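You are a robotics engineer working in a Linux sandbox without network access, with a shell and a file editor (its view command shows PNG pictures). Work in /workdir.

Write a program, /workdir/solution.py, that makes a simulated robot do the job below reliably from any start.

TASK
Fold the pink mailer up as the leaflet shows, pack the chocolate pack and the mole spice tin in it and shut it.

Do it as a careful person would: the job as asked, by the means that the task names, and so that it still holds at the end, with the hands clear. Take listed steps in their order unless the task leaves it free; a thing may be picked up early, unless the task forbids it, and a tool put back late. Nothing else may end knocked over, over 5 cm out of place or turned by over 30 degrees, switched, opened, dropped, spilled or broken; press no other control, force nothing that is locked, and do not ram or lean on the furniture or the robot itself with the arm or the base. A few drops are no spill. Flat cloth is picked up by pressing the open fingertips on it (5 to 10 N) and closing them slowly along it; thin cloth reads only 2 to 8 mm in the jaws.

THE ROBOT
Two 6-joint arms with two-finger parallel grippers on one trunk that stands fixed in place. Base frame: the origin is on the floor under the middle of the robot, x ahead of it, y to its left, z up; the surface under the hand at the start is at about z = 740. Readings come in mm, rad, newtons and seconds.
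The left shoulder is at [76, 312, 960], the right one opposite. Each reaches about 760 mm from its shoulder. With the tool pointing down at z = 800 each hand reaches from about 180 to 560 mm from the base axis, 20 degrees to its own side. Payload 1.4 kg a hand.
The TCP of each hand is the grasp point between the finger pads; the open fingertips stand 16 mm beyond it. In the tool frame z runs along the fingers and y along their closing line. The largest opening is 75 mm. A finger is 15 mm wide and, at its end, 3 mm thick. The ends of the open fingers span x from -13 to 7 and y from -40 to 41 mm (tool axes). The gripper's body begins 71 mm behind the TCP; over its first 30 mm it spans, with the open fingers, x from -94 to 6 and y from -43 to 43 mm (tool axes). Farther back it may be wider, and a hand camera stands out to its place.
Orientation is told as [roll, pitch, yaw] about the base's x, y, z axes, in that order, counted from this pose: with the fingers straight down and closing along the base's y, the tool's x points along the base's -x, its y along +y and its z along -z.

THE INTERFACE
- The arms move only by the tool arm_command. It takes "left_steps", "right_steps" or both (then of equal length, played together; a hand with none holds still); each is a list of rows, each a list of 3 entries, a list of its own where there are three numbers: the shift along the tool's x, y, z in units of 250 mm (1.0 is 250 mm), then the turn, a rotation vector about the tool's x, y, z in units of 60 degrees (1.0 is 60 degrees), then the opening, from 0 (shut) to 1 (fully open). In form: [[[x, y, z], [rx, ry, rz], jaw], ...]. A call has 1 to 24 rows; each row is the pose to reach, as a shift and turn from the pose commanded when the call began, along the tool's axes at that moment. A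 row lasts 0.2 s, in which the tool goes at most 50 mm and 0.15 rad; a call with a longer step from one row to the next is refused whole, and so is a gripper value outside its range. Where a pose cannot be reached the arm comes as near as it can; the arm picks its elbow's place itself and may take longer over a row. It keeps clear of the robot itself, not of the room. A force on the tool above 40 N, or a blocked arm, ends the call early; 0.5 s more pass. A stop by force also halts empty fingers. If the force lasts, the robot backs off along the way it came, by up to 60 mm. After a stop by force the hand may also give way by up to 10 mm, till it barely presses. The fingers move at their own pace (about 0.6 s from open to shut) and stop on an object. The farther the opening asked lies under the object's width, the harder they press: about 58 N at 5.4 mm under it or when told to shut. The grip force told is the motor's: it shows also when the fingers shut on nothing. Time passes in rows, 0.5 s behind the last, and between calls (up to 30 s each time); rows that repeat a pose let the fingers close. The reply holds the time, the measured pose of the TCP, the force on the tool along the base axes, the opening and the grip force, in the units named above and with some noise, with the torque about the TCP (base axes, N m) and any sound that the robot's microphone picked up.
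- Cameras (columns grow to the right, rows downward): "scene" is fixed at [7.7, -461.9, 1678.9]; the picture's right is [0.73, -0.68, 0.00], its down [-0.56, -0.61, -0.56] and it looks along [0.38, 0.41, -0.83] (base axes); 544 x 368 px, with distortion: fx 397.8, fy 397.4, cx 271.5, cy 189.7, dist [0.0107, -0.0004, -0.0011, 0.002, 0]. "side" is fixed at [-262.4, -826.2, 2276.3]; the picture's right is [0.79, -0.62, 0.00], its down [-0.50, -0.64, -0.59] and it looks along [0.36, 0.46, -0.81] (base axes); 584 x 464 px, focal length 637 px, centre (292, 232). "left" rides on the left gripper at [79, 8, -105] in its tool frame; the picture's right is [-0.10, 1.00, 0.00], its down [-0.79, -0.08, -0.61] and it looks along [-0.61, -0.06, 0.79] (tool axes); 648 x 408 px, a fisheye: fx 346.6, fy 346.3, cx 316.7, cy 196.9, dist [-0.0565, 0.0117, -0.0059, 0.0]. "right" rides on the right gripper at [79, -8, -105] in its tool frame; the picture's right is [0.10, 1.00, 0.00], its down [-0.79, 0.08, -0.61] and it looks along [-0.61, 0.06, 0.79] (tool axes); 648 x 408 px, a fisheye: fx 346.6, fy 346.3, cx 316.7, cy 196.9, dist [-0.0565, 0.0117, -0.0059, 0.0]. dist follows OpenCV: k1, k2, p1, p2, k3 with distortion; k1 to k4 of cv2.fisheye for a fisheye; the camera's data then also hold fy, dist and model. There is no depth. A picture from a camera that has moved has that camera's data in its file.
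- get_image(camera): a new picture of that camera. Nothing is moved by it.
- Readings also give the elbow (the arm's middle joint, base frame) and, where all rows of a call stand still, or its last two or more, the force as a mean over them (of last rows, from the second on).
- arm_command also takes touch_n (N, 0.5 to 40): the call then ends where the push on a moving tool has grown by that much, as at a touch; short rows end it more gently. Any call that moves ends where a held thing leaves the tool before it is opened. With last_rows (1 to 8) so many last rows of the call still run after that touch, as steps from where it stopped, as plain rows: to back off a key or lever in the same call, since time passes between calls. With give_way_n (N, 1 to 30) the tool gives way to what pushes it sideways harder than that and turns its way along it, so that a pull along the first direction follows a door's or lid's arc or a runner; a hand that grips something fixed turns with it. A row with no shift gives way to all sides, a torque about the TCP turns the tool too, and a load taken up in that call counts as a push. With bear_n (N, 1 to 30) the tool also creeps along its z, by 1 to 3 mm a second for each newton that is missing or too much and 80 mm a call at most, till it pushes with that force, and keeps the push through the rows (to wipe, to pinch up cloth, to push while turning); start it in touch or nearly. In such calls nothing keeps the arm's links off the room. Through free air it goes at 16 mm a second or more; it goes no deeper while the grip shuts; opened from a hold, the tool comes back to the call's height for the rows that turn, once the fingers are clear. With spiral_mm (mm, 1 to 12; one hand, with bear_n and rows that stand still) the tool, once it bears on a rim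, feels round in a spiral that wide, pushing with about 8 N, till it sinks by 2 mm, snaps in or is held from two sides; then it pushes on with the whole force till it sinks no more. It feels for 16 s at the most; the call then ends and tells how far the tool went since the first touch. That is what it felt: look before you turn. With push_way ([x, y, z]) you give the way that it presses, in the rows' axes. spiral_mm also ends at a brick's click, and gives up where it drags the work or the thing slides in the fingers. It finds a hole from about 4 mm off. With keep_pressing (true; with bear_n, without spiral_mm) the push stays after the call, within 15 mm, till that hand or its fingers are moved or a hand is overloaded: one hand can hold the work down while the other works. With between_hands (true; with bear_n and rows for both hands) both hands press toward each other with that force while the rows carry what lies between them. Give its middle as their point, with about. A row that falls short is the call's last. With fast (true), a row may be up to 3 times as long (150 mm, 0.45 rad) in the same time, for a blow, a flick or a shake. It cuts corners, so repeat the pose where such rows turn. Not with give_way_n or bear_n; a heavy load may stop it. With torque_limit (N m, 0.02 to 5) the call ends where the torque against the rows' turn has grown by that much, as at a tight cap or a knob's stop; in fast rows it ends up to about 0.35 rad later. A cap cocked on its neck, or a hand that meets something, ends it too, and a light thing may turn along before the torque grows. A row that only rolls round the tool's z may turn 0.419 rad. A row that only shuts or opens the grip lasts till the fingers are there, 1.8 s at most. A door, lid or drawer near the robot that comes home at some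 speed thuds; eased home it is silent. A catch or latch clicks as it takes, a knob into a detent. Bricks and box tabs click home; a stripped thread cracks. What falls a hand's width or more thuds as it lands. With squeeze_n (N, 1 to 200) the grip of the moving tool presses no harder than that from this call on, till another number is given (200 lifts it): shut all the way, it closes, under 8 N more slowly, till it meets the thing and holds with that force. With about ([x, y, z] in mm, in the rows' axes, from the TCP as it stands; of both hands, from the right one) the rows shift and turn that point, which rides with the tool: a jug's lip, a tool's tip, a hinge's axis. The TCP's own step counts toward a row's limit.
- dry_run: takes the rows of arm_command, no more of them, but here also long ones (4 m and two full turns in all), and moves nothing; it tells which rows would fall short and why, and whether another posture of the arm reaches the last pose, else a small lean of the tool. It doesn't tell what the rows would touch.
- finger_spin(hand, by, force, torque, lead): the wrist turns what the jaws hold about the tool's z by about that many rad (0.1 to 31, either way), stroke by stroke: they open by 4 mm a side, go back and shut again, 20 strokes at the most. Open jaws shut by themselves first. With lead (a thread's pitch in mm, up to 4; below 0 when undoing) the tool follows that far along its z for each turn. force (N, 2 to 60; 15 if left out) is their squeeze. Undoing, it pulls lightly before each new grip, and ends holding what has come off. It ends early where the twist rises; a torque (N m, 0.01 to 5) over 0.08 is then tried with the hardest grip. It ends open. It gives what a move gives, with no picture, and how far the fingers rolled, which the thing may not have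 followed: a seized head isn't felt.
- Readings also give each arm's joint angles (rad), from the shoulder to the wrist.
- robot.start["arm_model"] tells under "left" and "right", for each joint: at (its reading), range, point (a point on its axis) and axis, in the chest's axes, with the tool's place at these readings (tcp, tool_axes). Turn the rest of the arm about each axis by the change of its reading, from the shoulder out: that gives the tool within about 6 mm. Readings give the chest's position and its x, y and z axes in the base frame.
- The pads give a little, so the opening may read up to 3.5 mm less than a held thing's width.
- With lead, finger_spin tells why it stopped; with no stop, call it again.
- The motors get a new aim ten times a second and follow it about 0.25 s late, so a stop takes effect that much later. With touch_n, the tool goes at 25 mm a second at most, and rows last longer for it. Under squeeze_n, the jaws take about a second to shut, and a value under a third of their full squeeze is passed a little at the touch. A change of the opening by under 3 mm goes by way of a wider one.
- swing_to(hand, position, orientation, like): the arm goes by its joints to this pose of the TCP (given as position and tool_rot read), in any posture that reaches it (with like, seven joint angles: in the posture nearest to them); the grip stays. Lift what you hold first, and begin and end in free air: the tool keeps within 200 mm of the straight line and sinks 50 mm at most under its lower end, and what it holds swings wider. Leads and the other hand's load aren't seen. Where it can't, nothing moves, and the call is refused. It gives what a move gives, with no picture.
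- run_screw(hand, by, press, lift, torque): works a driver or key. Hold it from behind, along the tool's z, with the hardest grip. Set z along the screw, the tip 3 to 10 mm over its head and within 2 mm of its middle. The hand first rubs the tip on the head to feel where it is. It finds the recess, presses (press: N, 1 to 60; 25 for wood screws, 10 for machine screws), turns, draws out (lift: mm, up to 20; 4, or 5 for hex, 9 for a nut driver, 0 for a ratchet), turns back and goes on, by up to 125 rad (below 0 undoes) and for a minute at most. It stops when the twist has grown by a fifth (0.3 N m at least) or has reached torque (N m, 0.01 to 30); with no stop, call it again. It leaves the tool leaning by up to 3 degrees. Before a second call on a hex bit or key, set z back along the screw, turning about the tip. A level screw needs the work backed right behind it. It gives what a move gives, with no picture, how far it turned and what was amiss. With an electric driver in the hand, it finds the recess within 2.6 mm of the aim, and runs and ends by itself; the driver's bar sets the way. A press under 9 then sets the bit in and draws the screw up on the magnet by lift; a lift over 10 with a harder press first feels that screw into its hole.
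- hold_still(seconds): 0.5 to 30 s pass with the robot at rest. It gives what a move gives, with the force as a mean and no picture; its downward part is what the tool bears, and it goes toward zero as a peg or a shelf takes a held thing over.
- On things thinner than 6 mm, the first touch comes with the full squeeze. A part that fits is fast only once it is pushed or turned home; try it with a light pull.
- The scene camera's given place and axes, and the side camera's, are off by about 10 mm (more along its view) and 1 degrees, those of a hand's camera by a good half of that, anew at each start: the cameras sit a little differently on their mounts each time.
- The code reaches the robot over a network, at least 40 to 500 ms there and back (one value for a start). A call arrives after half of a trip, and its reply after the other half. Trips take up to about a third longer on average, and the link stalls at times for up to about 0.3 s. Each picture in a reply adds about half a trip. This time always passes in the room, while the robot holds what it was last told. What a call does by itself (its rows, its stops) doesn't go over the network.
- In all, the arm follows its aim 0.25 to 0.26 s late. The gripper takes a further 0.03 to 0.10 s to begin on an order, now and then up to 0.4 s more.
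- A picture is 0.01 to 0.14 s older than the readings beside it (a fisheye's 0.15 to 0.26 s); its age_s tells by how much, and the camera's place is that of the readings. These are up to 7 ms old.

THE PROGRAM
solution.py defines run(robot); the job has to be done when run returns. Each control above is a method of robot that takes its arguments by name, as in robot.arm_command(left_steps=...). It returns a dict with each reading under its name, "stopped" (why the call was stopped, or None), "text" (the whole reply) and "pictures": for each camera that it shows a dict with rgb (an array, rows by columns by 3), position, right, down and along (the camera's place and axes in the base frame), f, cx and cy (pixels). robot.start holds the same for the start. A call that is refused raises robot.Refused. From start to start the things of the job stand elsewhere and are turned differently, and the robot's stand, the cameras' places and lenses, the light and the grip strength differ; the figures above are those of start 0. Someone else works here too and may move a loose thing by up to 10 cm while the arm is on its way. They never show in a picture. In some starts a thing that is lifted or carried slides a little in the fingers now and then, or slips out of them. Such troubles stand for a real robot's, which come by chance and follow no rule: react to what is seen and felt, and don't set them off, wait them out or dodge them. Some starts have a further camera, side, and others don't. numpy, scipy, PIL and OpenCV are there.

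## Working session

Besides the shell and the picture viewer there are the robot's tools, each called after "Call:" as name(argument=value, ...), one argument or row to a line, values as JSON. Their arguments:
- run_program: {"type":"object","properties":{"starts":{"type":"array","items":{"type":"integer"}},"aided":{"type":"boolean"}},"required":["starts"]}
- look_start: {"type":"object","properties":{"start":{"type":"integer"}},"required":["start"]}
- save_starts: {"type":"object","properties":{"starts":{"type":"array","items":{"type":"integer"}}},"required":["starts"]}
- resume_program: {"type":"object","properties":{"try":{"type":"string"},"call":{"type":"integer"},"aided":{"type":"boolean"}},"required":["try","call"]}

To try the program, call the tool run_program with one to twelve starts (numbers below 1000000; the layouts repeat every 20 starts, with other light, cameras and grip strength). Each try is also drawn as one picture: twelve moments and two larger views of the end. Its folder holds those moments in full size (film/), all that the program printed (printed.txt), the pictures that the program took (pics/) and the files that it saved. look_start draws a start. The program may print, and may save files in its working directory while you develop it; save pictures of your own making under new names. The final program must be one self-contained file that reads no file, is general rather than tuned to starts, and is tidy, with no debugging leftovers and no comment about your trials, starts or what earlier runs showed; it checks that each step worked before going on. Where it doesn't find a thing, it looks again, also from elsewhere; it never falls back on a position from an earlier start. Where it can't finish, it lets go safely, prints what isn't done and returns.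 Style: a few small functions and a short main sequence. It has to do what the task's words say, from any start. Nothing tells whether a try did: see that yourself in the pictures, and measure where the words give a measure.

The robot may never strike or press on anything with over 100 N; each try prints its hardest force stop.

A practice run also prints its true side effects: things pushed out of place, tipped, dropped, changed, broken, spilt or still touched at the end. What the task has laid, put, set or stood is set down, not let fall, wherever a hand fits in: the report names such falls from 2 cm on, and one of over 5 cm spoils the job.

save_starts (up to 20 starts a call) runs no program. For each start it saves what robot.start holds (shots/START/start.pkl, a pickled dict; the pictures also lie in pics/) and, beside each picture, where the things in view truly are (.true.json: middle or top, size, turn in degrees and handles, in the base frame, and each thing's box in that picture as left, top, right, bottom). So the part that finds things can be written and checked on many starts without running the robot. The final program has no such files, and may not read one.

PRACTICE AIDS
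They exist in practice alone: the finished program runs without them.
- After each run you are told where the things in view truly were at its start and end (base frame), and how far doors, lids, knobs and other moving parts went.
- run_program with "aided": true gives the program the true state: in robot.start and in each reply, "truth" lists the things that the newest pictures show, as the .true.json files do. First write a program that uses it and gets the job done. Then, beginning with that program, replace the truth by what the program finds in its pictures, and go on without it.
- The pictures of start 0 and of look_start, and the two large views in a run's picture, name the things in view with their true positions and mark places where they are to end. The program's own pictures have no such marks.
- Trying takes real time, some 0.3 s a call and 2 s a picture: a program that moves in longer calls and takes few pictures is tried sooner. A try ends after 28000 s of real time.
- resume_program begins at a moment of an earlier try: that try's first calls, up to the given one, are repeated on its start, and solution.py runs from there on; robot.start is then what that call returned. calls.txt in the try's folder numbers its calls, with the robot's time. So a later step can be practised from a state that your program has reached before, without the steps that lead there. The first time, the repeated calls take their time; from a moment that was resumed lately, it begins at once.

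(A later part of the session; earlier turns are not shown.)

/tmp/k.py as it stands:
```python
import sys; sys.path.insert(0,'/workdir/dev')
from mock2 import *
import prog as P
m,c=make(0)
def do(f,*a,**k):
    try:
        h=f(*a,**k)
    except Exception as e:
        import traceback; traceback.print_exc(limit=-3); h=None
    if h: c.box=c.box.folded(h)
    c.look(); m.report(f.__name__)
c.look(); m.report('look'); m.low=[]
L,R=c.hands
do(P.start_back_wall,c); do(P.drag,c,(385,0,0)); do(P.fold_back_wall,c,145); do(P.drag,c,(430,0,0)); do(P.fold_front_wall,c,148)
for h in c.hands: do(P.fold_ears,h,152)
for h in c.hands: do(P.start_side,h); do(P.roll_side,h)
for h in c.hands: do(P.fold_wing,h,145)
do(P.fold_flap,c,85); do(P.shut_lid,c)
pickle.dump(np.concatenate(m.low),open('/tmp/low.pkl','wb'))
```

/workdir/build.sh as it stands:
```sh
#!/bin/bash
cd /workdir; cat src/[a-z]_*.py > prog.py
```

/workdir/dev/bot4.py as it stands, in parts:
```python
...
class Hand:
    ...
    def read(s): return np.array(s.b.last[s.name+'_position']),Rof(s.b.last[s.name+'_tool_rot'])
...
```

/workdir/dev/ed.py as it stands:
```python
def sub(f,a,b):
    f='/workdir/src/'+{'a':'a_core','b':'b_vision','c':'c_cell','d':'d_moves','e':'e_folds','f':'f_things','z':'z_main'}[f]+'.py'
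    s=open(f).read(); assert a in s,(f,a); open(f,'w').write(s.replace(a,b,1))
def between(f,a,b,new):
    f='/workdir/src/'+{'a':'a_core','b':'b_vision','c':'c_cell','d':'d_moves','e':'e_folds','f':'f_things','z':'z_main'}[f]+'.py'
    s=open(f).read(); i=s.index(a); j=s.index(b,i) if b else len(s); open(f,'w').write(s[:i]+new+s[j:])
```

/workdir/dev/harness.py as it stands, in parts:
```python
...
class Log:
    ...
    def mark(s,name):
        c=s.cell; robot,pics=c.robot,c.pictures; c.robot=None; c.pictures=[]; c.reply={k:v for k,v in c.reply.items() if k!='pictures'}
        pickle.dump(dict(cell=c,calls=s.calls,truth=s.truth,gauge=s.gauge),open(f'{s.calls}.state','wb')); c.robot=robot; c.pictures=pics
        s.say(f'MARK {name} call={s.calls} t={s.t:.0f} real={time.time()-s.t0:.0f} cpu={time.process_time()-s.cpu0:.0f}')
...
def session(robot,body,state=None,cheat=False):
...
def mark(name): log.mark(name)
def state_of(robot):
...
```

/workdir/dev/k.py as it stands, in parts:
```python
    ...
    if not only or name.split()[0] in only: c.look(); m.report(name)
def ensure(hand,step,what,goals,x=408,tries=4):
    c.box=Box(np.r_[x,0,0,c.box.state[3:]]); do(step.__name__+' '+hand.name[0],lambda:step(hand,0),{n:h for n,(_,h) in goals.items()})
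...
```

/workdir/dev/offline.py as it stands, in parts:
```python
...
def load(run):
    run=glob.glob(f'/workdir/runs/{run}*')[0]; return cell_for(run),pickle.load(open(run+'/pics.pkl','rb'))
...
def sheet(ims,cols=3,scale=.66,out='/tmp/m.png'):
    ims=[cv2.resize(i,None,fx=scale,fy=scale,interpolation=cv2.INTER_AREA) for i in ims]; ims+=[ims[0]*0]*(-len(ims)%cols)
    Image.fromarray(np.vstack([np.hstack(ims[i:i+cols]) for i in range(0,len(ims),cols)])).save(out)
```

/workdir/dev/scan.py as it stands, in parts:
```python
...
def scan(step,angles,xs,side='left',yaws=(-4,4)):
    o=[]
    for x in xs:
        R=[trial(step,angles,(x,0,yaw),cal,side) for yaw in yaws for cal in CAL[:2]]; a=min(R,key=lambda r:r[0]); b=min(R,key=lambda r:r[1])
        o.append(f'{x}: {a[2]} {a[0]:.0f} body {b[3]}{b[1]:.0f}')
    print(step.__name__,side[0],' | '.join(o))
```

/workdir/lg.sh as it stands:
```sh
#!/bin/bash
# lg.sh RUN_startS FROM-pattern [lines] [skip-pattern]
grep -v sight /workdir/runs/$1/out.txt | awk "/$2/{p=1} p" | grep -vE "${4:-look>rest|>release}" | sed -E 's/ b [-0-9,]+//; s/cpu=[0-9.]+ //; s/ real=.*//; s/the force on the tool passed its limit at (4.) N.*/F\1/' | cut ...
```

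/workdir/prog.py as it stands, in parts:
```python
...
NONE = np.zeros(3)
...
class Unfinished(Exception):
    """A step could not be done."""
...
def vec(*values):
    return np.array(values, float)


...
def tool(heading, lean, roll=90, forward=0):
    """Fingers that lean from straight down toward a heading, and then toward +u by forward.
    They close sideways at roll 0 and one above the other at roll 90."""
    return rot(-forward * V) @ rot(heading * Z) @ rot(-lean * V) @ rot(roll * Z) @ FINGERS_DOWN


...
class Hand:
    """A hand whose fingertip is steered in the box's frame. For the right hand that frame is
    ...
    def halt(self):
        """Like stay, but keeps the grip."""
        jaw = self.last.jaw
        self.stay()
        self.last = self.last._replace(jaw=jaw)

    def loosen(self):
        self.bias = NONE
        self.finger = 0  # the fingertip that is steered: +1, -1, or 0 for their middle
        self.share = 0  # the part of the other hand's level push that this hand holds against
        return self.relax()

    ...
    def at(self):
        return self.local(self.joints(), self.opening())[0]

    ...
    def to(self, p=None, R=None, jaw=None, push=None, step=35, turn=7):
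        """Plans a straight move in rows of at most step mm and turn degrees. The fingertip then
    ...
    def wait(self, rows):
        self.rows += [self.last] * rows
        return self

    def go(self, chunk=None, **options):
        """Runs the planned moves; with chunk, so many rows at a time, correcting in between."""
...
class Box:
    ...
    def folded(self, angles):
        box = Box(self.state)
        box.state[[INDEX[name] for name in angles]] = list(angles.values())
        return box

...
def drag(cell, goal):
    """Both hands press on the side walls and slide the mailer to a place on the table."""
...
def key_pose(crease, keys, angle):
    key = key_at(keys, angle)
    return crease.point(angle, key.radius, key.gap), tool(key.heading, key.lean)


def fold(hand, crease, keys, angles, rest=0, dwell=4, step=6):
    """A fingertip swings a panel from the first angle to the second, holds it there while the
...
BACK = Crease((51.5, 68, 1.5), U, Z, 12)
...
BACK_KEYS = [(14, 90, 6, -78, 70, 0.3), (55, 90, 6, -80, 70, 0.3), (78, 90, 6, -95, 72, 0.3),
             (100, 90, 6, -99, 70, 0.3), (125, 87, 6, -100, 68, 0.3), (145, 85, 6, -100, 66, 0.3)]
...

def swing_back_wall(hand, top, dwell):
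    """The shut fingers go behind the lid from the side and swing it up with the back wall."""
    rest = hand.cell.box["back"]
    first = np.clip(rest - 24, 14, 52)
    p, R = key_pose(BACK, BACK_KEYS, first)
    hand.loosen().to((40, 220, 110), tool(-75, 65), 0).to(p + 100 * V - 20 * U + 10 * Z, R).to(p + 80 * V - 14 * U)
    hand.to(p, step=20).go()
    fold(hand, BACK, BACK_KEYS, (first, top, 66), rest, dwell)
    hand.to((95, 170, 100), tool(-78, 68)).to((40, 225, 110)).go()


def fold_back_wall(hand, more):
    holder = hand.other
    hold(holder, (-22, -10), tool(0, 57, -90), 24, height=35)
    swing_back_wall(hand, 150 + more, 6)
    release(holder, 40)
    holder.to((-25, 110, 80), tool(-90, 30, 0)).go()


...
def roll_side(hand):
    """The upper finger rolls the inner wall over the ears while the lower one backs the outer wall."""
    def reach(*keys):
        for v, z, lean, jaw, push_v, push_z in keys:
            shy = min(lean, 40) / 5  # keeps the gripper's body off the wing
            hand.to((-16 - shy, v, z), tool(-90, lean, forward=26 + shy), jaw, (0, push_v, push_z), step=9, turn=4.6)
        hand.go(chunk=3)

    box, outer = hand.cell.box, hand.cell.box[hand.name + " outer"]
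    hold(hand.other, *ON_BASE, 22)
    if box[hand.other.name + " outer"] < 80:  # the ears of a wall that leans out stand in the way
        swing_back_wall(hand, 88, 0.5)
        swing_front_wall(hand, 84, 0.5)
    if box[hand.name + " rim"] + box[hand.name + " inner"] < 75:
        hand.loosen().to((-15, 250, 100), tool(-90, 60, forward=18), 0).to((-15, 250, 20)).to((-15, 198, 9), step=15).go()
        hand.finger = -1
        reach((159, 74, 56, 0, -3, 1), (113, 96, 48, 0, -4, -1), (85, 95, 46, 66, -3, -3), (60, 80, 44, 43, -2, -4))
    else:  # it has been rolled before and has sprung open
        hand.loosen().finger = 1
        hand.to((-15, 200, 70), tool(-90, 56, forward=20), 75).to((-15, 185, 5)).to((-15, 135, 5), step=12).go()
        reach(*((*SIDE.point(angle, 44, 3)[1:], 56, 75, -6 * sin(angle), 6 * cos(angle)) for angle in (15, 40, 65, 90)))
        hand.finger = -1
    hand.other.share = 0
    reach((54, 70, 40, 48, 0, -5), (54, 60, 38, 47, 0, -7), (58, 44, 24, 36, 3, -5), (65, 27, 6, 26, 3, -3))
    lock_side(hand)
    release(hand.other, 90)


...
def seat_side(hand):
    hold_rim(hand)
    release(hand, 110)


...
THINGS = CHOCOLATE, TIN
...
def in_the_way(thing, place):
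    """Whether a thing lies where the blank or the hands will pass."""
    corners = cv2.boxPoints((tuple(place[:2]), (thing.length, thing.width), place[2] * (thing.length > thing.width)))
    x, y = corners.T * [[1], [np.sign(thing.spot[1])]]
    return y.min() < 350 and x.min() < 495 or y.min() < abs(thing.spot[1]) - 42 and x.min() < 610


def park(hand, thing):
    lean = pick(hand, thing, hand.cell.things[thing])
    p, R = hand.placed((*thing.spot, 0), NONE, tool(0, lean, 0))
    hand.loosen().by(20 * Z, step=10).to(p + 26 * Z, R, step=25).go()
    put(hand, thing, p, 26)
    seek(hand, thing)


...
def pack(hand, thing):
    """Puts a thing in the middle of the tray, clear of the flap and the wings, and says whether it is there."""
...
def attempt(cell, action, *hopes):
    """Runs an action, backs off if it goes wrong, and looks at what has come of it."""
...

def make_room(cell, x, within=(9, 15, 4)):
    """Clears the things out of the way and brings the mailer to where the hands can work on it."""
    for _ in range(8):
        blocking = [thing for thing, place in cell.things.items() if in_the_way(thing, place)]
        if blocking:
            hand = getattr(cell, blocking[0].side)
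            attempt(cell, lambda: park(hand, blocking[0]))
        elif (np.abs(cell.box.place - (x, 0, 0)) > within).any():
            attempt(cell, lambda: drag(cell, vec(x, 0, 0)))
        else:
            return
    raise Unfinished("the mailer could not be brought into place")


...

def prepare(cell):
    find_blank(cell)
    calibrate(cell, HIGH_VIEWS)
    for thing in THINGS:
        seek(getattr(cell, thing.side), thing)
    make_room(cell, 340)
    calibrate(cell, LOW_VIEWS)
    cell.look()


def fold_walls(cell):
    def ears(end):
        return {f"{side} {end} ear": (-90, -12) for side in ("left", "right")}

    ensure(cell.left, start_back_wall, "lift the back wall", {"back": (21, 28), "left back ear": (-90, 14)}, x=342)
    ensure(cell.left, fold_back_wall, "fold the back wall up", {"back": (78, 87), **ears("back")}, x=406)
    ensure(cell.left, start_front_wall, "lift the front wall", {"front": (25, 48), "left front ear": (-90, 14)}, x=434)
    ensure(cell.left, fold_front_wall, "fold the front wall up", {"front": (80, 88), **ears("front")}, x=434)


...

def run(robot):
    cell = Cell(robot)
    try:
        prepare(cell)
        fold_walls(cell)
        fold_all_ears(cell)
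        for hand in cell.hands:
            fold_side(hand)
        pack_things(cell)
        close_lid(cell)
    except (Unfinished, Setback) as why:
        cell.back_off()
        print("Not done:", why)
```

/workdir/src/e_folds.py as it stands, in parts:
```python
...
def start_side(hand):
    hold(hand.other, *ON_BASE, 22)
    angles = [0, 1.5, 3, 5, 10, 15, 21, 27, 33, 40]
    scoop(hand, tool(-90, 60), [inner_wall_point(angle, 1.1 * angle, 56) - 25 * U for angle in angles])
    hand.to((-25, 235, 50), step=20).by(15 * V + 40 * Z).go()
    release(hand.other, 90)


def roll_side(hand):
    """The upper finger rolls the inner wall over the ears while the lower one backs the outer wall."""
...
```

Call:
resume_program(
  try="069_start2",
  call=296,
  aided=true,
)

```text
start 2: the program ran to its end; ended at 694 s after 93 calls; force stops 0; side effects: none; picture: runs/071_start2/film.png
truly, at the start (base frame, mm): pink mailer middle [336.0, 191.0, 741.0], turned -114.0 degrees; chocolate pack middle [547.0, 422.0, 750.0], turned -157.0 degrees; pink mailer inside top [340.0, 189.0, 743.0], turned -114.0 degrees; mole spice tin middle [462.0, -102.0, 750.0], turned -119.0 degrees; pink mailer left front ear middle [307.0, 323.0, 741.0], turned to -0.0 degrees (shut 90.0, open 0.0); pink mailer left outer wall middle [386.0, 300.0, 741.0], turned to -0.0 degrees (shut 90.0, open 0.0); pink mailer left wall top middle [400.0, 332.0, 741.0], turned to -0.0 degrees (shut 90.0, open 0.0); pink mailer left inner wall middle [415.0, 363.0, 741.0], turned to -0.0 degrees (shut 90.0, open 0.0); pink mailer front wall middle [261.0, 225.0, 741.0], turned to 0.0 degrees (shut 90.0, open 0.0); pink mailer left back ear middle [455.0, 255.0, 741.0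], turned to 0.0 degrees (shut 90.0, open 0.0); pink mailer back wall middle [412.0, 156.0, 741.0], turned to -0.0 degrees (shut 90.0, open 0.0); pink mailer right front ear middle [218.0, 127.0, 741.0], turned to -0.0 degrees (shut 90.0, open 0.0); pink mailer right outer wall middle [287.0, 82.0, 741.0], turned to -0.0 degrees (shut 90.0, open 0.0); pink mailer left lid wing middle [527.0, 214.0, 741.0], turned to 0.0 degrees (shut 90.0, open 0.0); pink mailer lid middle [486.0, 123.0, 741.0], turned to -0.0 degrees (shut 90.0, open 0.0); pink mailer right wall top middle [272.0, 50.0, 741.0], turned to -0.0 degrees (shut 90.0, open 0.0)
truly, at the end (base frame, mm): pink mailer middle [411.0, 3.0, 741.0], turned -88.0 degrees; chocolate pack middle [547.0, 422.0, 750.0], turned -157.0 degrees; pink mailer inside top [415.0, 3.0, 743.0], turned -88.0 degrees; mole spice tin middle [549.0, -248.0, 750.0], turned -143.0 degrees; pink mailer right wall top middle [414.0, -82.0, 804.0], turned to 92.1 degrees (shut 90.0, open 0.0); pink mailer left wall top middle [409.0, 88.0, 805.0], turned to 82.4 degrees (shut 90.0, open 0.0); pink mailer right front ear middle [383.0, -83.0, 773.0], turned to 89.4 degrees (shut 90.0, open 0.0); pink mailer left front ear middle [378.0, 87.0, 773.0], turned to 89.4 degrees (shut 90.0, open 0.0); pink mailer left lid wing middle [467.0, 104.0, 854.0], turned to 11.3 degrees (shut 90.0, open 0.0); pink mailer right lid wing middle [477.0, -95.0, 854.0], turned to 0.0 degrees (shut 90.0, open 0.0); pink mailer right outer wall middle [414.0, -86.0, 773.0], turned to 89.5 degrees (shut 90.0, open 0.0); pink mailer left outer wall middle [409.0, 91.0, 773.0], turned to 89.6 degrees (shut 90.0, open 0.0); pink mailer right inner wall middle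 [414.0, -78.0, 774.0], turned to 87.2 degrees (shut 90.0, open 0.0); pink mailer left inner wall middle [409.0, 84.0, 775.0], turned to 96.9 degrees (shut 90.0, open 0.0); pink mailer right back ear middle [446.0, -81.0, 774.0], turned to 89.4 degrees (shut 90.0, open 0.0); pink mailer left back ear middle [441.0, 89.0, 774.0], turned to 89.4 degrees (shut 90.0, open 0.0)
truly, parts that move: pink mailer left front ear turns from 90 (shut) to 0 (open) degrees: -0 at the start, -0 to 90.2 on the way, 89.4 at the end; pink mailer left outer wall turns from 90 (shut) to 0 (open) degrees: -0 at the start, -0 to 90.4 on the way, 89.6 at the end; pink mailer left wall top turns from 90 (shut) to 0 (open) degrees: -0 at the start, -0 to 93.4 on the way, 82.4 at the end; pink mailer left inner wall turns from 90 (shut) to 0 (open) degrees: -0 at the start, -0 to 111.1 on the way, 96.9 at the end; pink mailer front wall turns from 90 (shut) to 0 (open) degrees: 0 at the start, 0 to 92.7 on the way, 87.2 at the end; pink mailer left back ear turns from 90 (shut) to 0 (open) degrees: 0 at the start, 0 to 92.7 on the way, 89.4 at the end; pink mailer back wall turns from 90 (shut) to 0 (open) degrees: -0 at the start, -0 to 84.4 on the way, 84.2 at the end; pink mailer right front ear turns from 90 (shut) to 0 (open) degrees: -0 at the start, -0 to 90.1 on the way, 89.4 at the end
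```

```bash
cd /workdir; ./lg.sh 071_start2 'MARK' 75 'look>rest|>release|swing_|dwell' | sed -E 's/(attempt|roll_side)>//' | cut -c1-140
```

```text
MARK roll_side call=296 t=538
297 hold: r 2.3,-7.2,-1.4 e 5,-2,5 r1 F -5,8,27 j0 FW=81 BW=66 LFE=87 LBE=93 LLW=11 LOW=9 LWT=21 LIW=1 RFE=89 RBE=97 box=-1,-1,-0 choc=547,4
298 hold: r 2.3,-7.3,-1.2 e 5,-2,5 r1 F -5,5,25 j0 
314 roll_side: l -12.1,198.8,7.4 e -3,-1,2 r1 F 3,3,-3 j0 box=1,0,-0
315 reach: l -16.4,184.5,31.0 e -2,0,-0 r1 F 2,4,-2 j0 LOW=15 LWT=25 LIW=2
316 reach: l -22.1,171.0,52.4 e 1,1,-0 r1 F 2,4,-2 j0 LOW=24 LWT=30 LIW=4
317 reach: l -27.0,157.3,74.4 e 3,2,-0 r1 F 2,2,-2 j0 LOW=34 LWT=35 LIW=6
318 reach: l -26.9,134.9,85.9 e 3,1,-1 r1 F 3,2,-1 j0 LOW=46 LWT=40 LIW=8
319 reach: l -24.9,113.1,95.1 e 1,0,1 r0 F 1,1,-1 j0 LOW=61 LWT=38 LIW=7
320 reach: l -22.7,92.7,96.1 e -1,-1,-1 r1 F -3,2,1 j50 LFE=88 LOW=76 LWT=36 LIW=6
321 reach: l -20.7,73.8,86.2 e -3,-1,1 r1 F 1,2,4 j54 LFE=90 LOW=90 LIW=5
322 reach: l -20.8,63.0,77.8 e -3,-3,2 r1 F -1,4,4 j43 LWT=60 LIW=9
323 reach: l -25.9,56.1,62.3 e 2,-2,3 r0 F -1,2,3 j48 LWT=90
324 reach: l -21.5,56.3,51.0 e -1,0,1 r0 F -1,0,1 j42 LWT=91 LIW=29
325 reach: l -18.5,63.2,40.5 e -2,-4,0 r1 F 1,0,1 j34 LFE=89 LBE=89 LOW=88 LIW=52
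326 reach: l -16.5,65.1,31.9 e -1,-1,-2 r0 F -3,2,3 j27 LOW=89 LWT=93 LIW=60
327 reach: l -16.0,64.7,28.4 e -1,0,-1 r1 F -1,3,2 j26 LBE=90 LIW=63
328 lock_side: l -14.3,78.9,25.4 e -1,0,-1 r0 F -4,4,4 j23 g9 LFE=90 LOW=90 LWT=91 LIW=70
329 lock_side: l -13.6,85.6,27.6 e -1,-1,4 r1 F 6,-2,-11 j9.0 g18 LWT=69 LIW=111
330 lock_side: l -13.6,85.6,27.6 e -1,-1,4 r1 F 5,-3,-11 j9.0 g18 
  EXTRA ['heard: click']
331 lock_side: l -13.8,87.1,16.4 e -1,-2,-2 r1 F -3,2,22 j9.5 g19 LWT=82 LIW=98
332 lock_side: l -42.5,85.7,83.0 e 3,-1,2 r0 F 2,0,-2 j30 LFE=89 LBE=89 LIW=97
  SEE q=0.62 at 415.9,3.5,-1.0 err 1.3,1.8,0.1 FW=87 BW=81(-3) LFE=87(-2) LBE=91(+2) LLW=13(+2) LOW=91 LWT=84(+2) LIW=94(-3) RFE=89 RBE=94(-
MARK left call=336 t=600
MARK start_side call=336 t=600
337 start_side>hold: l 3.4,-8.6,-0.4 e 4,0,4 r1 F -8,7,27 j0 box=1,-3,-0
338 start_side>hold: l 3.6,-9.2,-0.1 e 3,0,4 r1 F -9,6,27 j0 
339 scoop>settle: r -26.9,227.0,9.3 e 2,-1,0 r1 F -3,-1,1 j75 
340 start_side>scoop: r -26.3,225.3,1.7 e 1,1,-6 r2 F -2,5,10 j75 
341 start_side>scoop: r -26.5,221.1,2.3 e 1,-7,-1 r1 F 3,13,7 j75 
343 start_side>scoop: r -26.1,149.0,99.8 e 1,-3,4 r1 F 5,3,-0 j75 RWT=49 RIW=15
344 start_side: r -26.3,247.9,89.8 e 1,2,0 r1 F 1,0,-2 j75 ROW=8 RIW=3 box=2,-3,-0
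  SEE q=0.71 at 418.4,1.3,-1.1 err 0.8,1.7,-0.1 FW=87 BW=83 lid=3(+3) LFE=87(-3) LBE=91(+2) LLW=12 LOW=91 LWT=84(+2) LIW=94(-3) RFE=88 RBE=9
MARK drag call=348 t=627
349 drag: l -19.5,84.4,66.8 e 0,0,-0 r0 F -2,1,10 j0 | r -8.7,122.8,4.4 e 1,-1,0 r0 F 2,0,9 j0 LFE=90 LBE=90 ROW=0 box=-1,-2,0
350 drag: l -25.0,82.3,66.9 e -7,0,-0 r2 F 1,3,6 j0 | r -12.4,122.4,3.7 e -4,1,1 r1 F 5,1,10 j0 b 0,0,0 box=-2,-2,0
351 drag: l -34.2,81.5,67.4 e -6,1,-1 r2 F 5,1,5 j0 | r -15.7,122.9,3.9 e -4,2,1 r1 F 4,1,9 j0 b -4,1,0 box=-9,-2,2
352 drag: l -21.5,84.6,88.1 e -1,-1,2 r0 F 0,1,-2 j0 | r -8.1,120.4,88.2 e 0,1,2 r0 F -1,1,-3 j0 LFE=89 LBE=89 ROW=5 box=1,0,1
  SEE q=0.70 at 410.3,0.6,1.3 err 1.7,0.8,0.4 FW=87 BW=82(-2) lid=3(+3) TF=-2(-2) LFE=87(-3) LBE=91(+2) LLW=11 LOW=91(+2) LWT=84 LIW=94(-3) 
MARK roll_side call=355 t=641
356 hold: l 6.8,-7.1,-0.2 e 0,-2,4 r1 F -7,7,26 j0 box=0,-2,-0
357 hold: l 6.8,-7.1,-0.2 e 0,-2,4 r1 F -6,5,26 j0 
358 roll_side: r -15.9,198.3,5.3 e 1,0,4 r1 F 3,2,-3 j0 box=1,-2,-0
359 reach: r -19.7,185.5,29.7 e 2,0,1 r0 F 2,2,-4 j0 ROW=12 RWT=26 RIW=5
360 reach: r -22.0,170.7,54.2 e 1,1,-2 r1 F 3,2,-3 j0 ROW=24 RWT=31 RIW=6 box=1,-3,-0
361 reach: r -24.9,156.6,75.2 e 1,2,-1 r1 F 4,1,-2 j0 ROW=34 RWT=36 RIW=8
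362 reach: r -25.0,134.6,86.7 e 1,1,-2 r1 F 2,2,-1 j0 ROW=46 RWT=41 RIW=10
363 reach: r -24.9,110.7,95.8 e 1,2,0 r0 F 4,2,-3 j0 ROW=62 RWT=38 RIW=9
364 reach: r -25.2,94.1,95.0 e 1,-2,0 r0 F -3,2,3 j49 ROW=71 RWT=42 RIW=10
365 reach: r -21.9,73.8,87.1 e -2,-1,0 r0 F 0,1,3 j54 ROW=88 RWT=40
366 reach: r -20.9,63.7,77.1 e -3,-4,3 r1 F 0,3,4 j43 RFE=90 ROW=90 RWT=59 RIW=12
367 reach: r -24.2,56.4,61.3 e 0,-2,4 r1 F -2,2,3 j47 RWT=88
368 reach: r -22.0,60.0,49.6 e 0,-4,2 r1 F -2,1,-0 j40 g3 RFE=89 RBE=89 ROW=88 RWT=92 RIW=32
369 reach: r -17.7,63.2,40.3 e -2,-4,0 r1 F 2,-1,1 j32 RIW=49
370 reach: r -15.3,62.3,32.3 e -3,1,-2 r1 F -1,2,2 j31 ROW=89 RIW=57
371 reach: r -16.4,66.4,27.3 e -1,-1,-0 r0 F -1,2,3 j26 RIW=66
372 lock_side: r -15.2,80.2,24.7 e 0,-1,-1 r0 F -5,3,3 j23 RBE=90 ROW=90 RIW=70
373 lock_side: r -14.4,87.2,27.8 e -1,-2,4 r0 F 7,-3,-10 j8.4 g43 RFE=90 RWT=70 RIW=110 box=2,-3,-0
374 lock_side: r -14.9,86.3,27.7 e 0,-1,4 r0 F 3,0,-9 j8.3 g42 RIW=111
375 lock_side: r -19.8,90.1,17.5 e 5,-5,-4 r2 F -6,4,35 j8.3 g42 RIW=110
376 lock_side: r -39.3,86.8,82.2 e -1,-2,3 r0 F 2,0,-2 j30 RWT=74 RIW=105
  SEE q=0.68 at 413.7,-1.5,0.8 err 1.2,0.8,-0.1 FW=86 BW=84 lid=2(+2) TF=-2(-2) LFE=86(-3) LBE=91(+2) LLW=11 LOW=91 LWT=83 LIW=94(-3) RFE=89
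  CHEAT
MARK seat_side call=380 t=681
381 seat_side>hold_rim: r -23.4,84.1,80.8 e 3,0,-0 r1 F -3,2,1 j0 box=0,0,0
382 hold_rim>settle: r -22.2,83.6,74.3 e 2,1,-1 r0 F 0,0,2 j0 
383 hold_rim>settle: r -21.7,84.0,73.9 e 2,1,-0 r0 F -2,0,1 j0 
  EXTRA ['heard: click']
384 seat_side>hold_rim: r -23.8,83.5,63.8 e 4,2,3 r1 F -5,4,23 j0 RWT=92 RIW=87
385 seat_side>hold_rim: r -24.0,83.1,63.5 e 4,2,3 r1 F -4,4,24 j0 
  SEE q=0.70 at 415.0,-2.3,0.8 err 2.4,0.0,-0.1 FW=86(-2) BW=84 LFE=89 LBE=89 LLW=11 LOW=90 LWT=81(-2) LIW=97 RFE=90 RBE=90 RLW=3(+3) ROW=87
  CHEAT
MARK tray call=389 t=694
FIN t=694
```

```bash
cd /workdir; grep SEE runs/071_start2/out.txt | tail -2 | cut -c1-260; python3 - <<'E'
import sys; sys.path.insert(0,'/workdir/dev')
from ed import *
between('e','    clicks = hand.cell.clicks\n','def seat_side','''    hand.loosen().to((-15, 80, 24), tool(-90, 0, forward=26), 23, NONE, step=9).go()
    for v, z, jaw in ((83, 26.5, 17), (85, 29, 12), (86, 31, 6), (86, 32, 6), (86, 32, 6)):
        hand.to((-15, v, z), jaw=jaw)
    hand.go(squeeze_n=13)
    try:
        hand.to((-15, 86, 28), push=-16 * Z).to((-15, 86, 14), step=3).go()
    except Setback:  # the walls have come home hard
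        hand.halt()
    hand.to(hand.at(), push=NONE).to(jaw=30).wait(1).to((-36, 86, 88)).go(squeeze_n=200)


''')
E
./build.sh; cat > /tmp/s.py <<'E'
import sys; sys.path.insert(0,'/workdir/dev')
from scan import *
Hand.level=property(lambda s:0.,lambda s,v:None); Hand.bear=lambda s:s.wait(1)
A={'back':84,'front':86}; xs=(385,395,405,415,425,435)
scan(fold_ears,A,xs,yaws=(-6,6))
scan(lambda h,_:start_side(h),A,xs,yaws=(-6,6)); scan(lambda h,_:roll_side(h),A,xs,yaws=(-6,6)); scan(lambda h,_:roll_side(h),{**A,'left outer':50,'left rim':50,'left inner':60},xs,yaws=(-6,6))
for f in (fold_wing,fold_flap,shut_lid): scan(f,A,xs,yaws=(-6,6))
E
time python3 /tmp/s.py
```

```text
  SEE q=0.68 cpu=1.1 at 413.7,-1.5,0.8 err 1.2,0.8,-0.1 FW=86 BW=84 lid=2(+2) TF=-2(-2) LFE=86(-3) LBE=91(+2) LLW=11 LOW=91 LWT=83 LIW=94(-3) RFE=89 RBE=98(+8) RLW=4(+4) ROW=84(-6) RWT=52(-22) RIW=120(+15)
  SEE q=0.70 cpu=0.9 at 415.0,-2.3,0.8 err 2.4,0.0,-0.1 FW=86(-2) BW=84 LFE=89 LBE=89 LLW=11 LOW=90 LWT=81(-2) LIW=97 RFE=90 RBE=90 RLW=3(+3) ROW=87(-2) RWT=50(-42) RIW=101(+14)
fold_ears l 385: lJ3 14 body l-24 | 395: lJ3 16 body l-23 | 405: lJ3 18 body l-13 | 415: lJ3 21 body l-5 | 425: lJ4 21 body l5 | 435: lJ4 19 body l10
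<lambda> l 385: lJ4 7 body l52 | 395: lJ4 6 body l58 | 405: lJ4 4 body l67 | 415: lJ4 2 body l75 | 425: lJ4 1 body l85 | 435: lJ4 -1 body l90
<lambda> l 385: lJ4 1 body l-16 | 395: lJ4 4 body l-13 | 405: lJ4 6 body l-10 | 415: far:<lambda>:6>roll_side:1130>swing_back_wall:1057>fold:979 -99 body l-3 | 425: far:<lambda>:6>roll_side:1130>swing_back_wall:1057>fold:979 -99 body l4 | 435: far:<lambda>:6>roll_side:1130>swing_back_wall:1057>fold:979 -99 body l14
<lambda> l 385: lJ4 1 body l-16 | 395: lJ4 4 body l-13 | 405: lJ4 6 body l-10 | 415: far:<lambda>:6>roll_side:1130>swing_back_wall:1057>fold:979 -99 body l-3 | 425: far:<lambda>:6>roll_side:1130>swing_back_wall:1057>fold:979 -99 body l4 | 435: far:<lambda>:6>roll_side:1130>swing_back_wall:1057>fold:979 -99 body l14
fold_wing l 385: lJ4 14 body l72 | 395: lJ4 12 body l82 | 405: lJ4 9 body l92 | 415: lJ4 6 body 99 | 425: lJ4 2 body 99 | 435: far:fold_wing:1184 -99 body 99
fold_flap l 385: lJ4 9 body r42 | 395: lJ4 9 body r49 | 405: lJ4 7 body r59 | 415: lJ4 5 body r69 | 425: lJ4 3 body l76 | 435: lJ4 0 body l82
shut_lid l 385: lJ6 8 body r42 | 395: lJ6 6 body r49 | 405: lJ4 3 body r59 | 415: far:shut_lid:1229 -99 body r69 | 425: far:shut_lid:1229 -99 body r79 | 435: far:shut_lid:1229 -99 body r85
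real	0m19.714s
user	0m19.733s
sys	0m0.136s
```

```bash
cd /workdir; python3 - <<'E'
import sys; sys.path.insert(0,'/workdir/dev')
from ed import *
sub('e','def swing_back_wall(hand, top, dwell):','def swing_back_wall(hand, keys, top, dwell):')
sub('e','p, R = key_pose(BACK, BACK_KEYS, first)','p, R = key_pose(BACK, keys, first)')
sub('e','fold(hand, BACK, BACK_KEYS, (first','fold(hand, BACK, keys, (first')
sub('e','swing_back_wall(hand, 150 + more, 6)','swing_back_wall(hand, BACK_KEYS, 150 + more, 6)')
sub('e','swing_back_wall(hand, 88, 0.5)','swing_back_wall(hand, [BACK_KEYS[1], (88, 90, 6, -87, 69)], 88, 0.5)')
between('z','def make_room','def prepare','''def make_room(cell, x, exactly=False):
    """Clears the things out of the way and brings the mailer to where the hands can work on it."""
    for _ in range(10):
        blocking = [thing for thing, place in cell.things.items() if in_the_way(thing, place)]
        if blocking:
            hand = getattr(cell, blocking[0].side)
            attempt(cell, lambda: park(hand, blocking[0]))
        elif (np.abs(cell.box.place - (x, 0, 0)) > ((4, 8, 2.5) if exactly else (10, 15, 4.5))).any():
            attempt(cell, lambda: drag(cell, vec(x, 0, 0)))
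            exactly = False
        else:
            return
    raise Unfinished("the mailer could not be brought into place")


def ensure(hand, step, what, x, goals, tries=5):
    """Repeats a step, ever more firmly, till it is seen to have worked. The goals give, for each
    crease that it moves, the least angle that will do and the angle to expect."""
    cell = hand.cell
    for count in range(tries + 1):
        if all(cell.box[name] >= least for name, (least, _) in goals.items()):
            return
        if count < tries:
            make_room(cell, x, exactly=count > 0)
            attempt(cell, lambda: step(hand, 3 * count), {name: hope for name, (_, hope) in goals.items()})
    raise Unfinished(f"could not {what}")


''')
between('z','    ensure(cell.left, start_back_wall','def run(','''    ensure(cell.left, start_back_wall, "lift the back wall", 342, {"back": (21, 28), "left back ear": (-90, 14)})
    ensure(cell.left, fold_back_wall, "fold the back wall up", 406, {"back": (78, 87), **ears("back")})
    ensure(cell.left, start_front_wall, "lift the front wall", 434, {"front": (25, 48), "left front ear": (-90, 0)})
    ensure(cell.left, fold_front_wall, "fold the front wall up", 434, {"front": (80, 88), **ears("front")})


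def fold_all_ears(cell):
    for hand in cell.hands:
        ears = {f"{hand.name} {end} ear": (80, 90) for end in ("front", "back")}
        ensure(hand, fold_ears, f"fold the {hand.name} ears in", 412, ears)


def fold_side(hand):
    """Lifts a side, rolls it over and, if its tab was not heard to click, presses it home."""
    cell, clicks = hand.cell, hand.cell.clicks
    names = [f"{hand.name} {panel}" for panel in ("outer", "rim", "inner")]
    lifted, sprung, rolled = (dict(zip(names, angles)) for angles in ((10, 21, 2), (50, 52, 64), (90, 86, 94)))
    for _ in range(8):
        closed = cell.box[names[0]] > 76
        if closed and cell.clicks != clicks:
            cell.box = cell.box.folded(rolled)
            return
        make_room(cell, 412)
        if closed:
            attempt(cell, lambda: seat_side(hand), rolled, sprung)
            clicks = None
        elif sum(cell.box[name] for name in names) < 20:
            attempt(cell, lambda: start_side(hand), lifted)
        else:
            attempt(cell, lambda: roll_side(hand), rolled, sprung)
    raise Unfinished(f"could not roll the {hand.name} side over")


def pack_things(cell):
    for thing in THINGS:
        for _ in range(5):
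            make_room(cell, 400)
            if attempt(cell, lambda: pack(getattr(cell, thing.side), thing)):
                break
        else:
            raise Unfinished(f"could not pack the {thing.name}")


def close_lid(cell):
    for hand in cell.hands:
        ensure(hand, fold_wing, f"fold the {hand.name} wing", 400, {hand.name + " wing": (86, 93)})
    ensure(cell.left, fold_flap, "fold the flap", 400, {"flap": (25, 40)})
    ensure(cell.left, shut_lid, "shut the lid", 400, {"lid": (84, 90), "flap": (60, 88), "back": (0, 90)})


''')
s=open('dev/k.py').read().replace("what,goals,x=408,tries=4","what,x,goals"); open('dev/k.py','w').write(s)
E
./build.sh; sed -i 's/^scan(fold_ears.*//; s/^for f in.*//' /tmp/s.py; python3 /tmp/s.py | cut -c1-250
cat > solution.py <<'E'
import sys,os; sys.path.insert(0,'/workdir/dev')
from harness import *
import prog as P, harness as H
def body(c):
    P.pack_things(c); P.close_lid(c); mark('end')
def run(robot): session(robot,body,state_of(robot),cheat=True)
E
```

```text
<lambda> l 385: lJ4 7 body l52 | 395: lJ4 6 body l58 | 405: lJ4 4 body l67 | 415: lJ4 2 body l75 | 425: lJ4 1 body l85 | 435: lJ4 -1 body l90
<lambda> l 385: lJ4 1 body l-16 | 395: lJ4 4 body l-13 | 405: lJ4 7 body l-10 | 415: lJ4 10 body l-3 | 425: lJ4 13 body l4 | 435: lJ4 12 body l14
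<lambda> l 385: lJ4 1 body l-16 | 395: lJ4 4 body l-13 | 405: lJ4 7 body l-10 | 415: lJ4 10 body l-3 | 425: lJ4 13 body l4 | 435: lJ4 12 body l14
```

Call:
resume_program(
  try="071_start2",
  call=389,
  aided=true,
)

```text
start 2: the program ran to its end; ended at 856 s after 109 calls; force stops 0; side effects: none; picture: runs/072_start2/film.png
truly, at the start (base frame, mm): pink mailer middle [336.0, 191.0, 741.0], turned -114.0 degrees; chocolate pack middle [547.0, 422.0, 750.0], turned -157.0 degrees; pink mailer inside top [340.0, 189.0, 743.0], turned -114.0 degrees; mole spice tin middle [462.0, -102.0, 750.0], turned -119.0 degrees; pink mailer left front ear middle [307.0, 323.0, 741.0], turned to -0.0 degrees (shut 90.0, open 0.0); pink mailer left outer wall middle [386.0, 300.0, 741.0], turned to -0.0 degrees (shut 90.0, open 0.0); pink mailer left wall top middle [400.0, 332.0, 741.0], turned to -0.0 degrees (shut 90.0, open 0.0); pink mailer left inner wall middle [415.0, 363.0, 741.0], turned to -0.0 degrees (shut 90.0, open 0.0); pink mailer front wall middle [261.0, 225.0, 741.0], turned to 0.0 degrees (shut 90.0, open 0.0); pink mailer left back ear middle [455.0, 255.0, 741.0], turned to 0.0 degrees (shut 90.0, open 0.0); pink mailer back wall middle [412.0, 156.0, 741.0], turned to -0.0 degrees (shut 90.0, open 0.0); pink mailer right front ear middle [218.0, 127.0, 741.0], turned to -0.0 degrees (shut 90.0, open 0.0); pink mailer right outer wall middle [287.0, 82.0, 741.0], turned to -0.0 degrees (shut 90.0, open 0.0); pink mailer left lid wing middle [527.0, 214.0, 741.0], turned to 0.0 degrees (shut 90.0, open 0.0); pink mailer lid middle [486.0, 123.0, 741.0], turned to -0.0 degrees (shut 90.0, open 0.0); pink mailer right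 wall top middle [272.0, 50.0, 741.0], turned to -0.0 degrees (shut 90.0, open 0.0)
truly, at the end (base frame, mm): pink mailer middle [401.0, 4.0, 741.0], turned -89.0 degrees; chocolate pack middle [399.0, 4.0, 753.0], turned 90.0 degrees; pink mailer inside top [405.0, 4.0, 743.0], turned -89.0 degrees; mole spice tin middle [400.0, 7.0, 773.0], turned -148.0 degrees; pink mailer right wall top middle [402.0, -81.0, 804.0], turned to 92.1 degrees (shut 90.0, open 0.0); pink mailer left wall top middle [399.0, 89.0, 805.0], turned to 82.8 degrees (shut 90.0, open 0.0); pink mailer right front ear middle [372.0, -82.0, 773.0], turned to 89.4 degrees (shut 90.0, open 0.0); pink mailer left front ear middle [369.0, 89.0, 773.0], turned to 89.4 degrees (shut 90.0, open 0.0); pink mailer left lid wing middle [459.0, 105.0, 854.0], turned to 11.3 degrees (shut 90.0, open 0.0); pink mailer right lid wing middle [467.0, -95.0, 854.0], turned to 0.0 degrees (shut 90.0, open 0.0); pink mailer right outer wall middle [402.0, -84.0, 773.0], turned to 89.5 degrees (shut 90.0, open 0.0); pink mailer left outer wall middle [399.0, 93.0, 773.0], turned to 89.6 degrees (shut 90.0, open 0.0); pink mailer right inner wall middle [402.0, -77.0, 774.0], turned to 87.3 degrees (shut 90.0, open 0.0); pink mailer left inner wall middle [400.0, 86.0, 775.0], turned to 96.5 degrees (shut 90.0, open 0.0); pink mailer right back ear middle [434.0, -80.0, 774.0], turned to 89.4 degrees (shut 90.0, open 0.0); pink mailer left back ear middle [432.0, 90.0, 774.0], turned to 89.4 degrees (shut 90.0, open 0.0)
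truly, parts that move: pink mailer left front ear turns from 90 (shut) to 0 (open) degrees: -0 at the start, -0 to 90.2 on the way, 89.4 at the end; pink mailer left outer wall turns from 90 (shut) to 0 (open) degrees: -0 at the start, -0 to 90.4 on the way, 89.6 at the end; pink mailer left wall top turns from 90 (shut) to 0 (open) degrees: -0 at the start, -0 to 93.4 on the way, 82.8 at the end; pink mailer left inner wall turns from 90 (shut) to 0 (open) degrees: -0 at the start, -0 to 111.1 on the way, 96.5 at the end; pink mailer front wall turns from 90 (shut) to 0 (open) degrees: 0 at the start, 0 to 92.7 on the way, 87.1 at the end; pink mailer left back ear turns from 90 (shut) to 0 (open) degrees: 0 at the start, 0 to 92.7 on the way, 89.4 at the end; pink mailer back wall turns from 90 (shut) to 0 (open) degrees: -0 at the start, -0 to 84.4 on the way, 84.1 at the end; pink mailer right front ear turns from 90 (shut) to 0 (open) degrees: -0 at the start, -0 to 90.1 on the way, 89.4 at the end
```

```bash
cd /workdir; ./lg.sh 072_start2 'MARK' 100 'look>rest|>release|dwell' | sed -E 's/(attempt)>//; s/ (L|R)(FE|BE|OW|WT|IW)=[-0-9]+(\([-+0-9]+\))?//g' | cut -c1-150
```

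```text
MARK drag call=389 t=694
390 drag: l -20.7,85.4,66.9 e 1,-1,-0 r0 F -2,2,11 j0 | r -21.2,84.8,66.0 e 1,0,0 r1 F -4,2,10 j0 FW=87 BW=84 LLW=11 RBE
391 drag: l -27.9,86.2,67.2 e -3,1,-0 r2 F 4,1,5 j0 | r -31.7,79.7,66.6 e -2,2,0 r1 F 6,2,6 j0 b 0,0,0 box=-6,2,-1
392 drag: l -31.4,87.2,67.0 e -4,1,-0 r2 F 3,-1,6 j0 | r -35.7,80.9,66.9 e -1,3,-0 r1 F 3,-1,5 j0 b -3,2,0 box=-10,1,-2
393 drag: l -20.3,84.7,88.7 e 0,0,1 r0 F 0,0,-3 j0 | r -22.6,83.9,89.4 e 1,0,1 r0 F -1,0,-2 j0 box=3,0,-1
  SEE q=0.64 at 406.4,0.5,-0.2 err 3.8,0.6,0.9 FW=84(-3) BW=85 LLW=11 RLW=4(+4)
  CHEAT
MARK pack call=396 t=703
397 pack>seek: l 32.0,269.7,190.9 e 0,1,-1 r0 F -5,0,-1 j75 box=0,0,0
  FIND chocolate pack 554,416,22 true 556,414,750,-157,0
399 pack>pick: l 133.9,416.9,59.2 e 1,-1,-3 r0 F -3,-1,1 j75 
  FIND chocolate pack 553,415,21 true 556,414,750,-157,0
401 pick>settle: l 142.3,417.9,31.7 e 0,0,-2 r1 F 0,0,1 j75 
402 pack>pick: l 143.0,418.0,7.8 e -1,0,-2 r0 F 4,1,-1 j75 
403 pack>pick: l 142.2,418.5,6.4 e 0,0,-0 r0 F 0,0,1 j48 g25 
404 pack: l -4.8,217.5,32.8 e 0,-2,2 r0 F 3,0,-4 j48 g25 choc=397,221,776
405 pack: l -3.0,0.2,91.4 e 0,0,1 r1 F -6,4,-2 j48 g25 choc=399,2,834
406 put>settle: l -3.0,0.0,91.5 e 0,0,0 r1 F -4,3,-1 j48 g25 
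  EXTRA ['the left forearm leant on something, up to 8 N']
407 pack>put: l -0.5,-1.9,19.9 e -3,2,-1 r1 F 0,0,-0 j48 g25 box=0,0,0/t4 choc=402,2,763
408 pack>put: l -3.7,0.2,10.1 e 1,0,-2 r0 F -2,1,3 j48 g25 box=1,-1,1 choc=399,4,753
409 pack>put: l -3.5,0.1,10.1 e 0,0,-2 r0 F -1,1,2 j56 box=0,-1,1/t1
410 pack>put: l -2.8,0.8,87.8 e 0,-1,4 r0 F -1,1,-2 j56 lid=-2 box=0,-1,1
411 pack>lies_in_tray: l -24.7,44.3,125.5 e 0,1,-0 r1 F -2,1,0 j30 TF=-1
  FIND chocolate pack None true 401,-1,753,90,0
413 pack>lies_in_tray: l -24.1,25.3,125.4 e -1,0,-0 r1 F -3,3,-1 j30 
  FIND chocolate pack 402,-2,90 true 401,-1,753,90,0
  SEE q=0.67 at 404.1,1.5,0.2 err 1.6,2.6,0.3 FW=86 BW=84 LLW=12 RLW=2(+2)
MARK pack call=417 t=739
418 pack>seek: r 34.4,270.4,189.0 e 1,1,1 r0 F -5,0,-1 j75 box=-2,-3,-0
  FIND spice tin 550,-255,160 true 546,-256,750,-143,0
420 pack>pick: r 132.0,258.3,56.4 e 1,0,-0 r0 F 1,-1,1 j75 
  FIND spice tin 549,-253,166 true 546,-256,750,-143,0
422 pick>settle: r 141.7,255.6,30.7 e 2,0,-1 r0 F -5,1,1 j75 
423 pack>pick: r 141.7,255.5,7.6 e 2,0,-2 r0 F 0,-1,1 j75 
424 pack>pick: r 142.4,256.3,6.8 e 1,-1,-1 r0 F 0,0,1 j54 g24 tin=549,-247,750
425 pack: r -7.8,214.8,33.3 e 3,0,2 r1 F 3,-1,-1 j54 g24 tin=398,-209,777
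426 pack: r -1.9,-1.2,93.1 e 2,1,-1 r0 F -3,3,-1 j54 g24 tin=400,8,838
427 put>settle: r -1.8,-1.2,93.2 e 2,1,-1 r0 F -3,2,-1 j54 g23 
428 pack>put: r -1.8,-1.3,40.1 e 2,1,-1 r0 F 0,0,1 j54 g24 tin=400,8,785
429 pack>put: r -2.2,-0.4,28.4 e 2,0,-0 r1 F -2,0,2 j54 g25 tin=400,7,773
430 pack>put: r -1.3,-0.7,27.2 e 1,1,1 r0 F 1,-1,1 j63 
431 pack>put: r -0.5,-1.6,89.9 e 1,2,2 r0 F 0,0,-2 j63 
432 pack>lies_in_tray: r -24.8,45.2,125.8 e 0,0,-1 r0 F -2,2,1 j30 
  FIND spice tin None true 402,2,773,-148,0
434 pack>lies_in_tray: r -24.2,24.5,125.0 e -1,0,-0 r0 F -3,3,-1 j30 
  FIND spice tin None true 402,2,773,-148,0
  SEE q=0.67 at 405.7,0.6,0.1 err 3.1,1.7,0.2 FW=85(-2) BW=84 TF=-2 LLW=12 RLW=4(+4)
  CHEAT
MARK pack call=438 t=775
439 pack>seek: r 36.3,267.7,191.0 e 1,1,-1 r1 F -6,1,-1 j75 box=0,0,0
  FIND spice tin None true 402,2,773,-148,0
441 pack>seek: r -73.0,289.7,199.2 e 1,-1,1 r0 F 4,0,1 j75 
  FIND spice tin None true 402,2,773,-148,0
443 pack>seek: r 64.4,388.5,178.7 e 3,0,1 r0 F -3,-1,-1 j75 
  FIND spice tin None true 402,2,773,-148,0
445 pack>seek: r 16.3,109.5,225.2 e -19,9,5 r4 F 3,-1,1 j75 
  FIND spice tin None true 402,2,773,-148,0
447 pack>seek: r -143.8,217.4,218.4 e 2,2,2 r1 F 2,-3,0 j75 
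  FIND spice tin None true 402,2,773,-148,0
SETBACK the spice tin is not to be seen ['<lambda>', 'pack', 'seek']
449 back_off: r -123.0,207.3,229.9 e -16,7,8 r4 F -3,1,-2 j75 
450 back_off: l -70.0,161.8,164.1 e 0,-1,2 r0 F 1,-1,-2 j0 
  SEE q=0.69 at 404.6,-0.4,-0.0 err 2.0,0.7,0.0 FW=86 BW=84 LLW=12 RLW=3(+3)
MARK pack call=453 t=796
454 pack>seek: r 34.6,268.8,191.5 e 1,1,-1 r0 F -5,1,-1 j75 box=-2,-1,-0
  FIND spice tin None true 402,2,773,-148,0
456 pack>seek: r -74.7,289.3,199.4 e 0,0,1 r0 F 1,0,-1 j75 
  FIND spice tin None true 402,2,773,-148,0
458 pack>seek: r 63.6,388.9,180.3 e 2,1,-0 r0 F -3,-1,-1 j75 
  FIND spice tin None true 402,2,773,-148,0
460 pack>seek: r 14.3,112.0,226.6 e -19,8,3 r5 F -5,2,-3 j75 
  FIND spice tin None true 402,2,773,-148,0
462 pack>seek: r -145.6,218.9,220.0 e 1,1,0 r1 F 3,-2,1 j75 
  FIND spice tin None true 402,2,773,-148,0
SETBACK the spice tin is not to be seen ['<lambda>', 'pack', 'seek']
464 back_off: r -124.5,209.7,230.3 e -16,7,9 r4 F -3,2,-2 j75 
465 back_off: l -72.8,158.5,163.9 e 1,-1,2 r0 F -1,0,-2 j0 
  SEE q=0.68 at 405.4,-0.5,0.0 err 2.8,0.6,0.1 FW=85(-2) BW=85 TF=-3(-2) LLW=12 RLW=4(+4)
MARK pack call=468 t=816
469 pack>seek: r 32.8,269.2,190.8 e 2,0,-1 r0 F -5,0,-1 j75 box=-3,-1,-0
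  FIND spice tin None true 402,2,773,-148,0
471 pack>seek: r -76.1,289.3,199.1 e 1,0,1 r0 F 5,0,0 j75 
  FIND spice tin None true 402,2,773,-148,0
473 pack>seek: r 64.2,388.7,180.2 e 0,1,-0 r0 F -7,-1,-2 j75 
  FIND spice tin None true 402,2,773,-148,0
475 pack>seek: r 12.9,110.3,226.6 e -18,9,3 r5 F -8,4,-4 j75 
  FIND spice tin None true 402,2,773,-148,0
477 pack>seek: r -146.8,217.4,220.2 e 1,2,-0 r1 F 2,-3,0 j75 
  FIND spice tin None true 402,2,773,-148,0
SETBACK the spice tin is not to be seen ['<lambda>', 'pack', 'seek']
479 back_off: r -127.3,208.0,231.0 e -15,7,8 r4 F -4,1,-1 j75 
480 back_off: l -72.4,156.7,164.5 e 0,-1,2 r0 F -1,-1,-1 j0 
  SEE q=0.66 at 405.5,-0.2,0.2 err 2.9,0.9,0.2 FW=85(-2) BW=85 TF=-3(-2) LLW=11 RLW=4(+4)
MARK pack call=483 t=836
484 pack>seek: r 33.5,269.6,190.2 e 0,0,-0 r0 F -5,0,-2 j75 
  FIND spice tin None true 402,2,773,-148,0
486 pack>seek: r -75.5,290.1,198.3 e -1,0,2 r0 F 1,0,-2 j75 
  FIND spice tin None true 402,2,773,-148,0
488 pack>seek: r 62.3,390.4,180.0 e 1,0,0 r0 F 6,1,1 j75 
```

```bash
cd /workdir; python3 - <<'E'
import sys; sys.path.insert(0,'dev')
from offline import *
c,P=load('072_start2'); ims=[]
for e in P:
    if e['call'] in (412,414,433,435,437,438): ims.append(cv2.imdecode(e['data']['png'],1))
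sheet(ims,3,.66)
E
```

```text
(no output)
```

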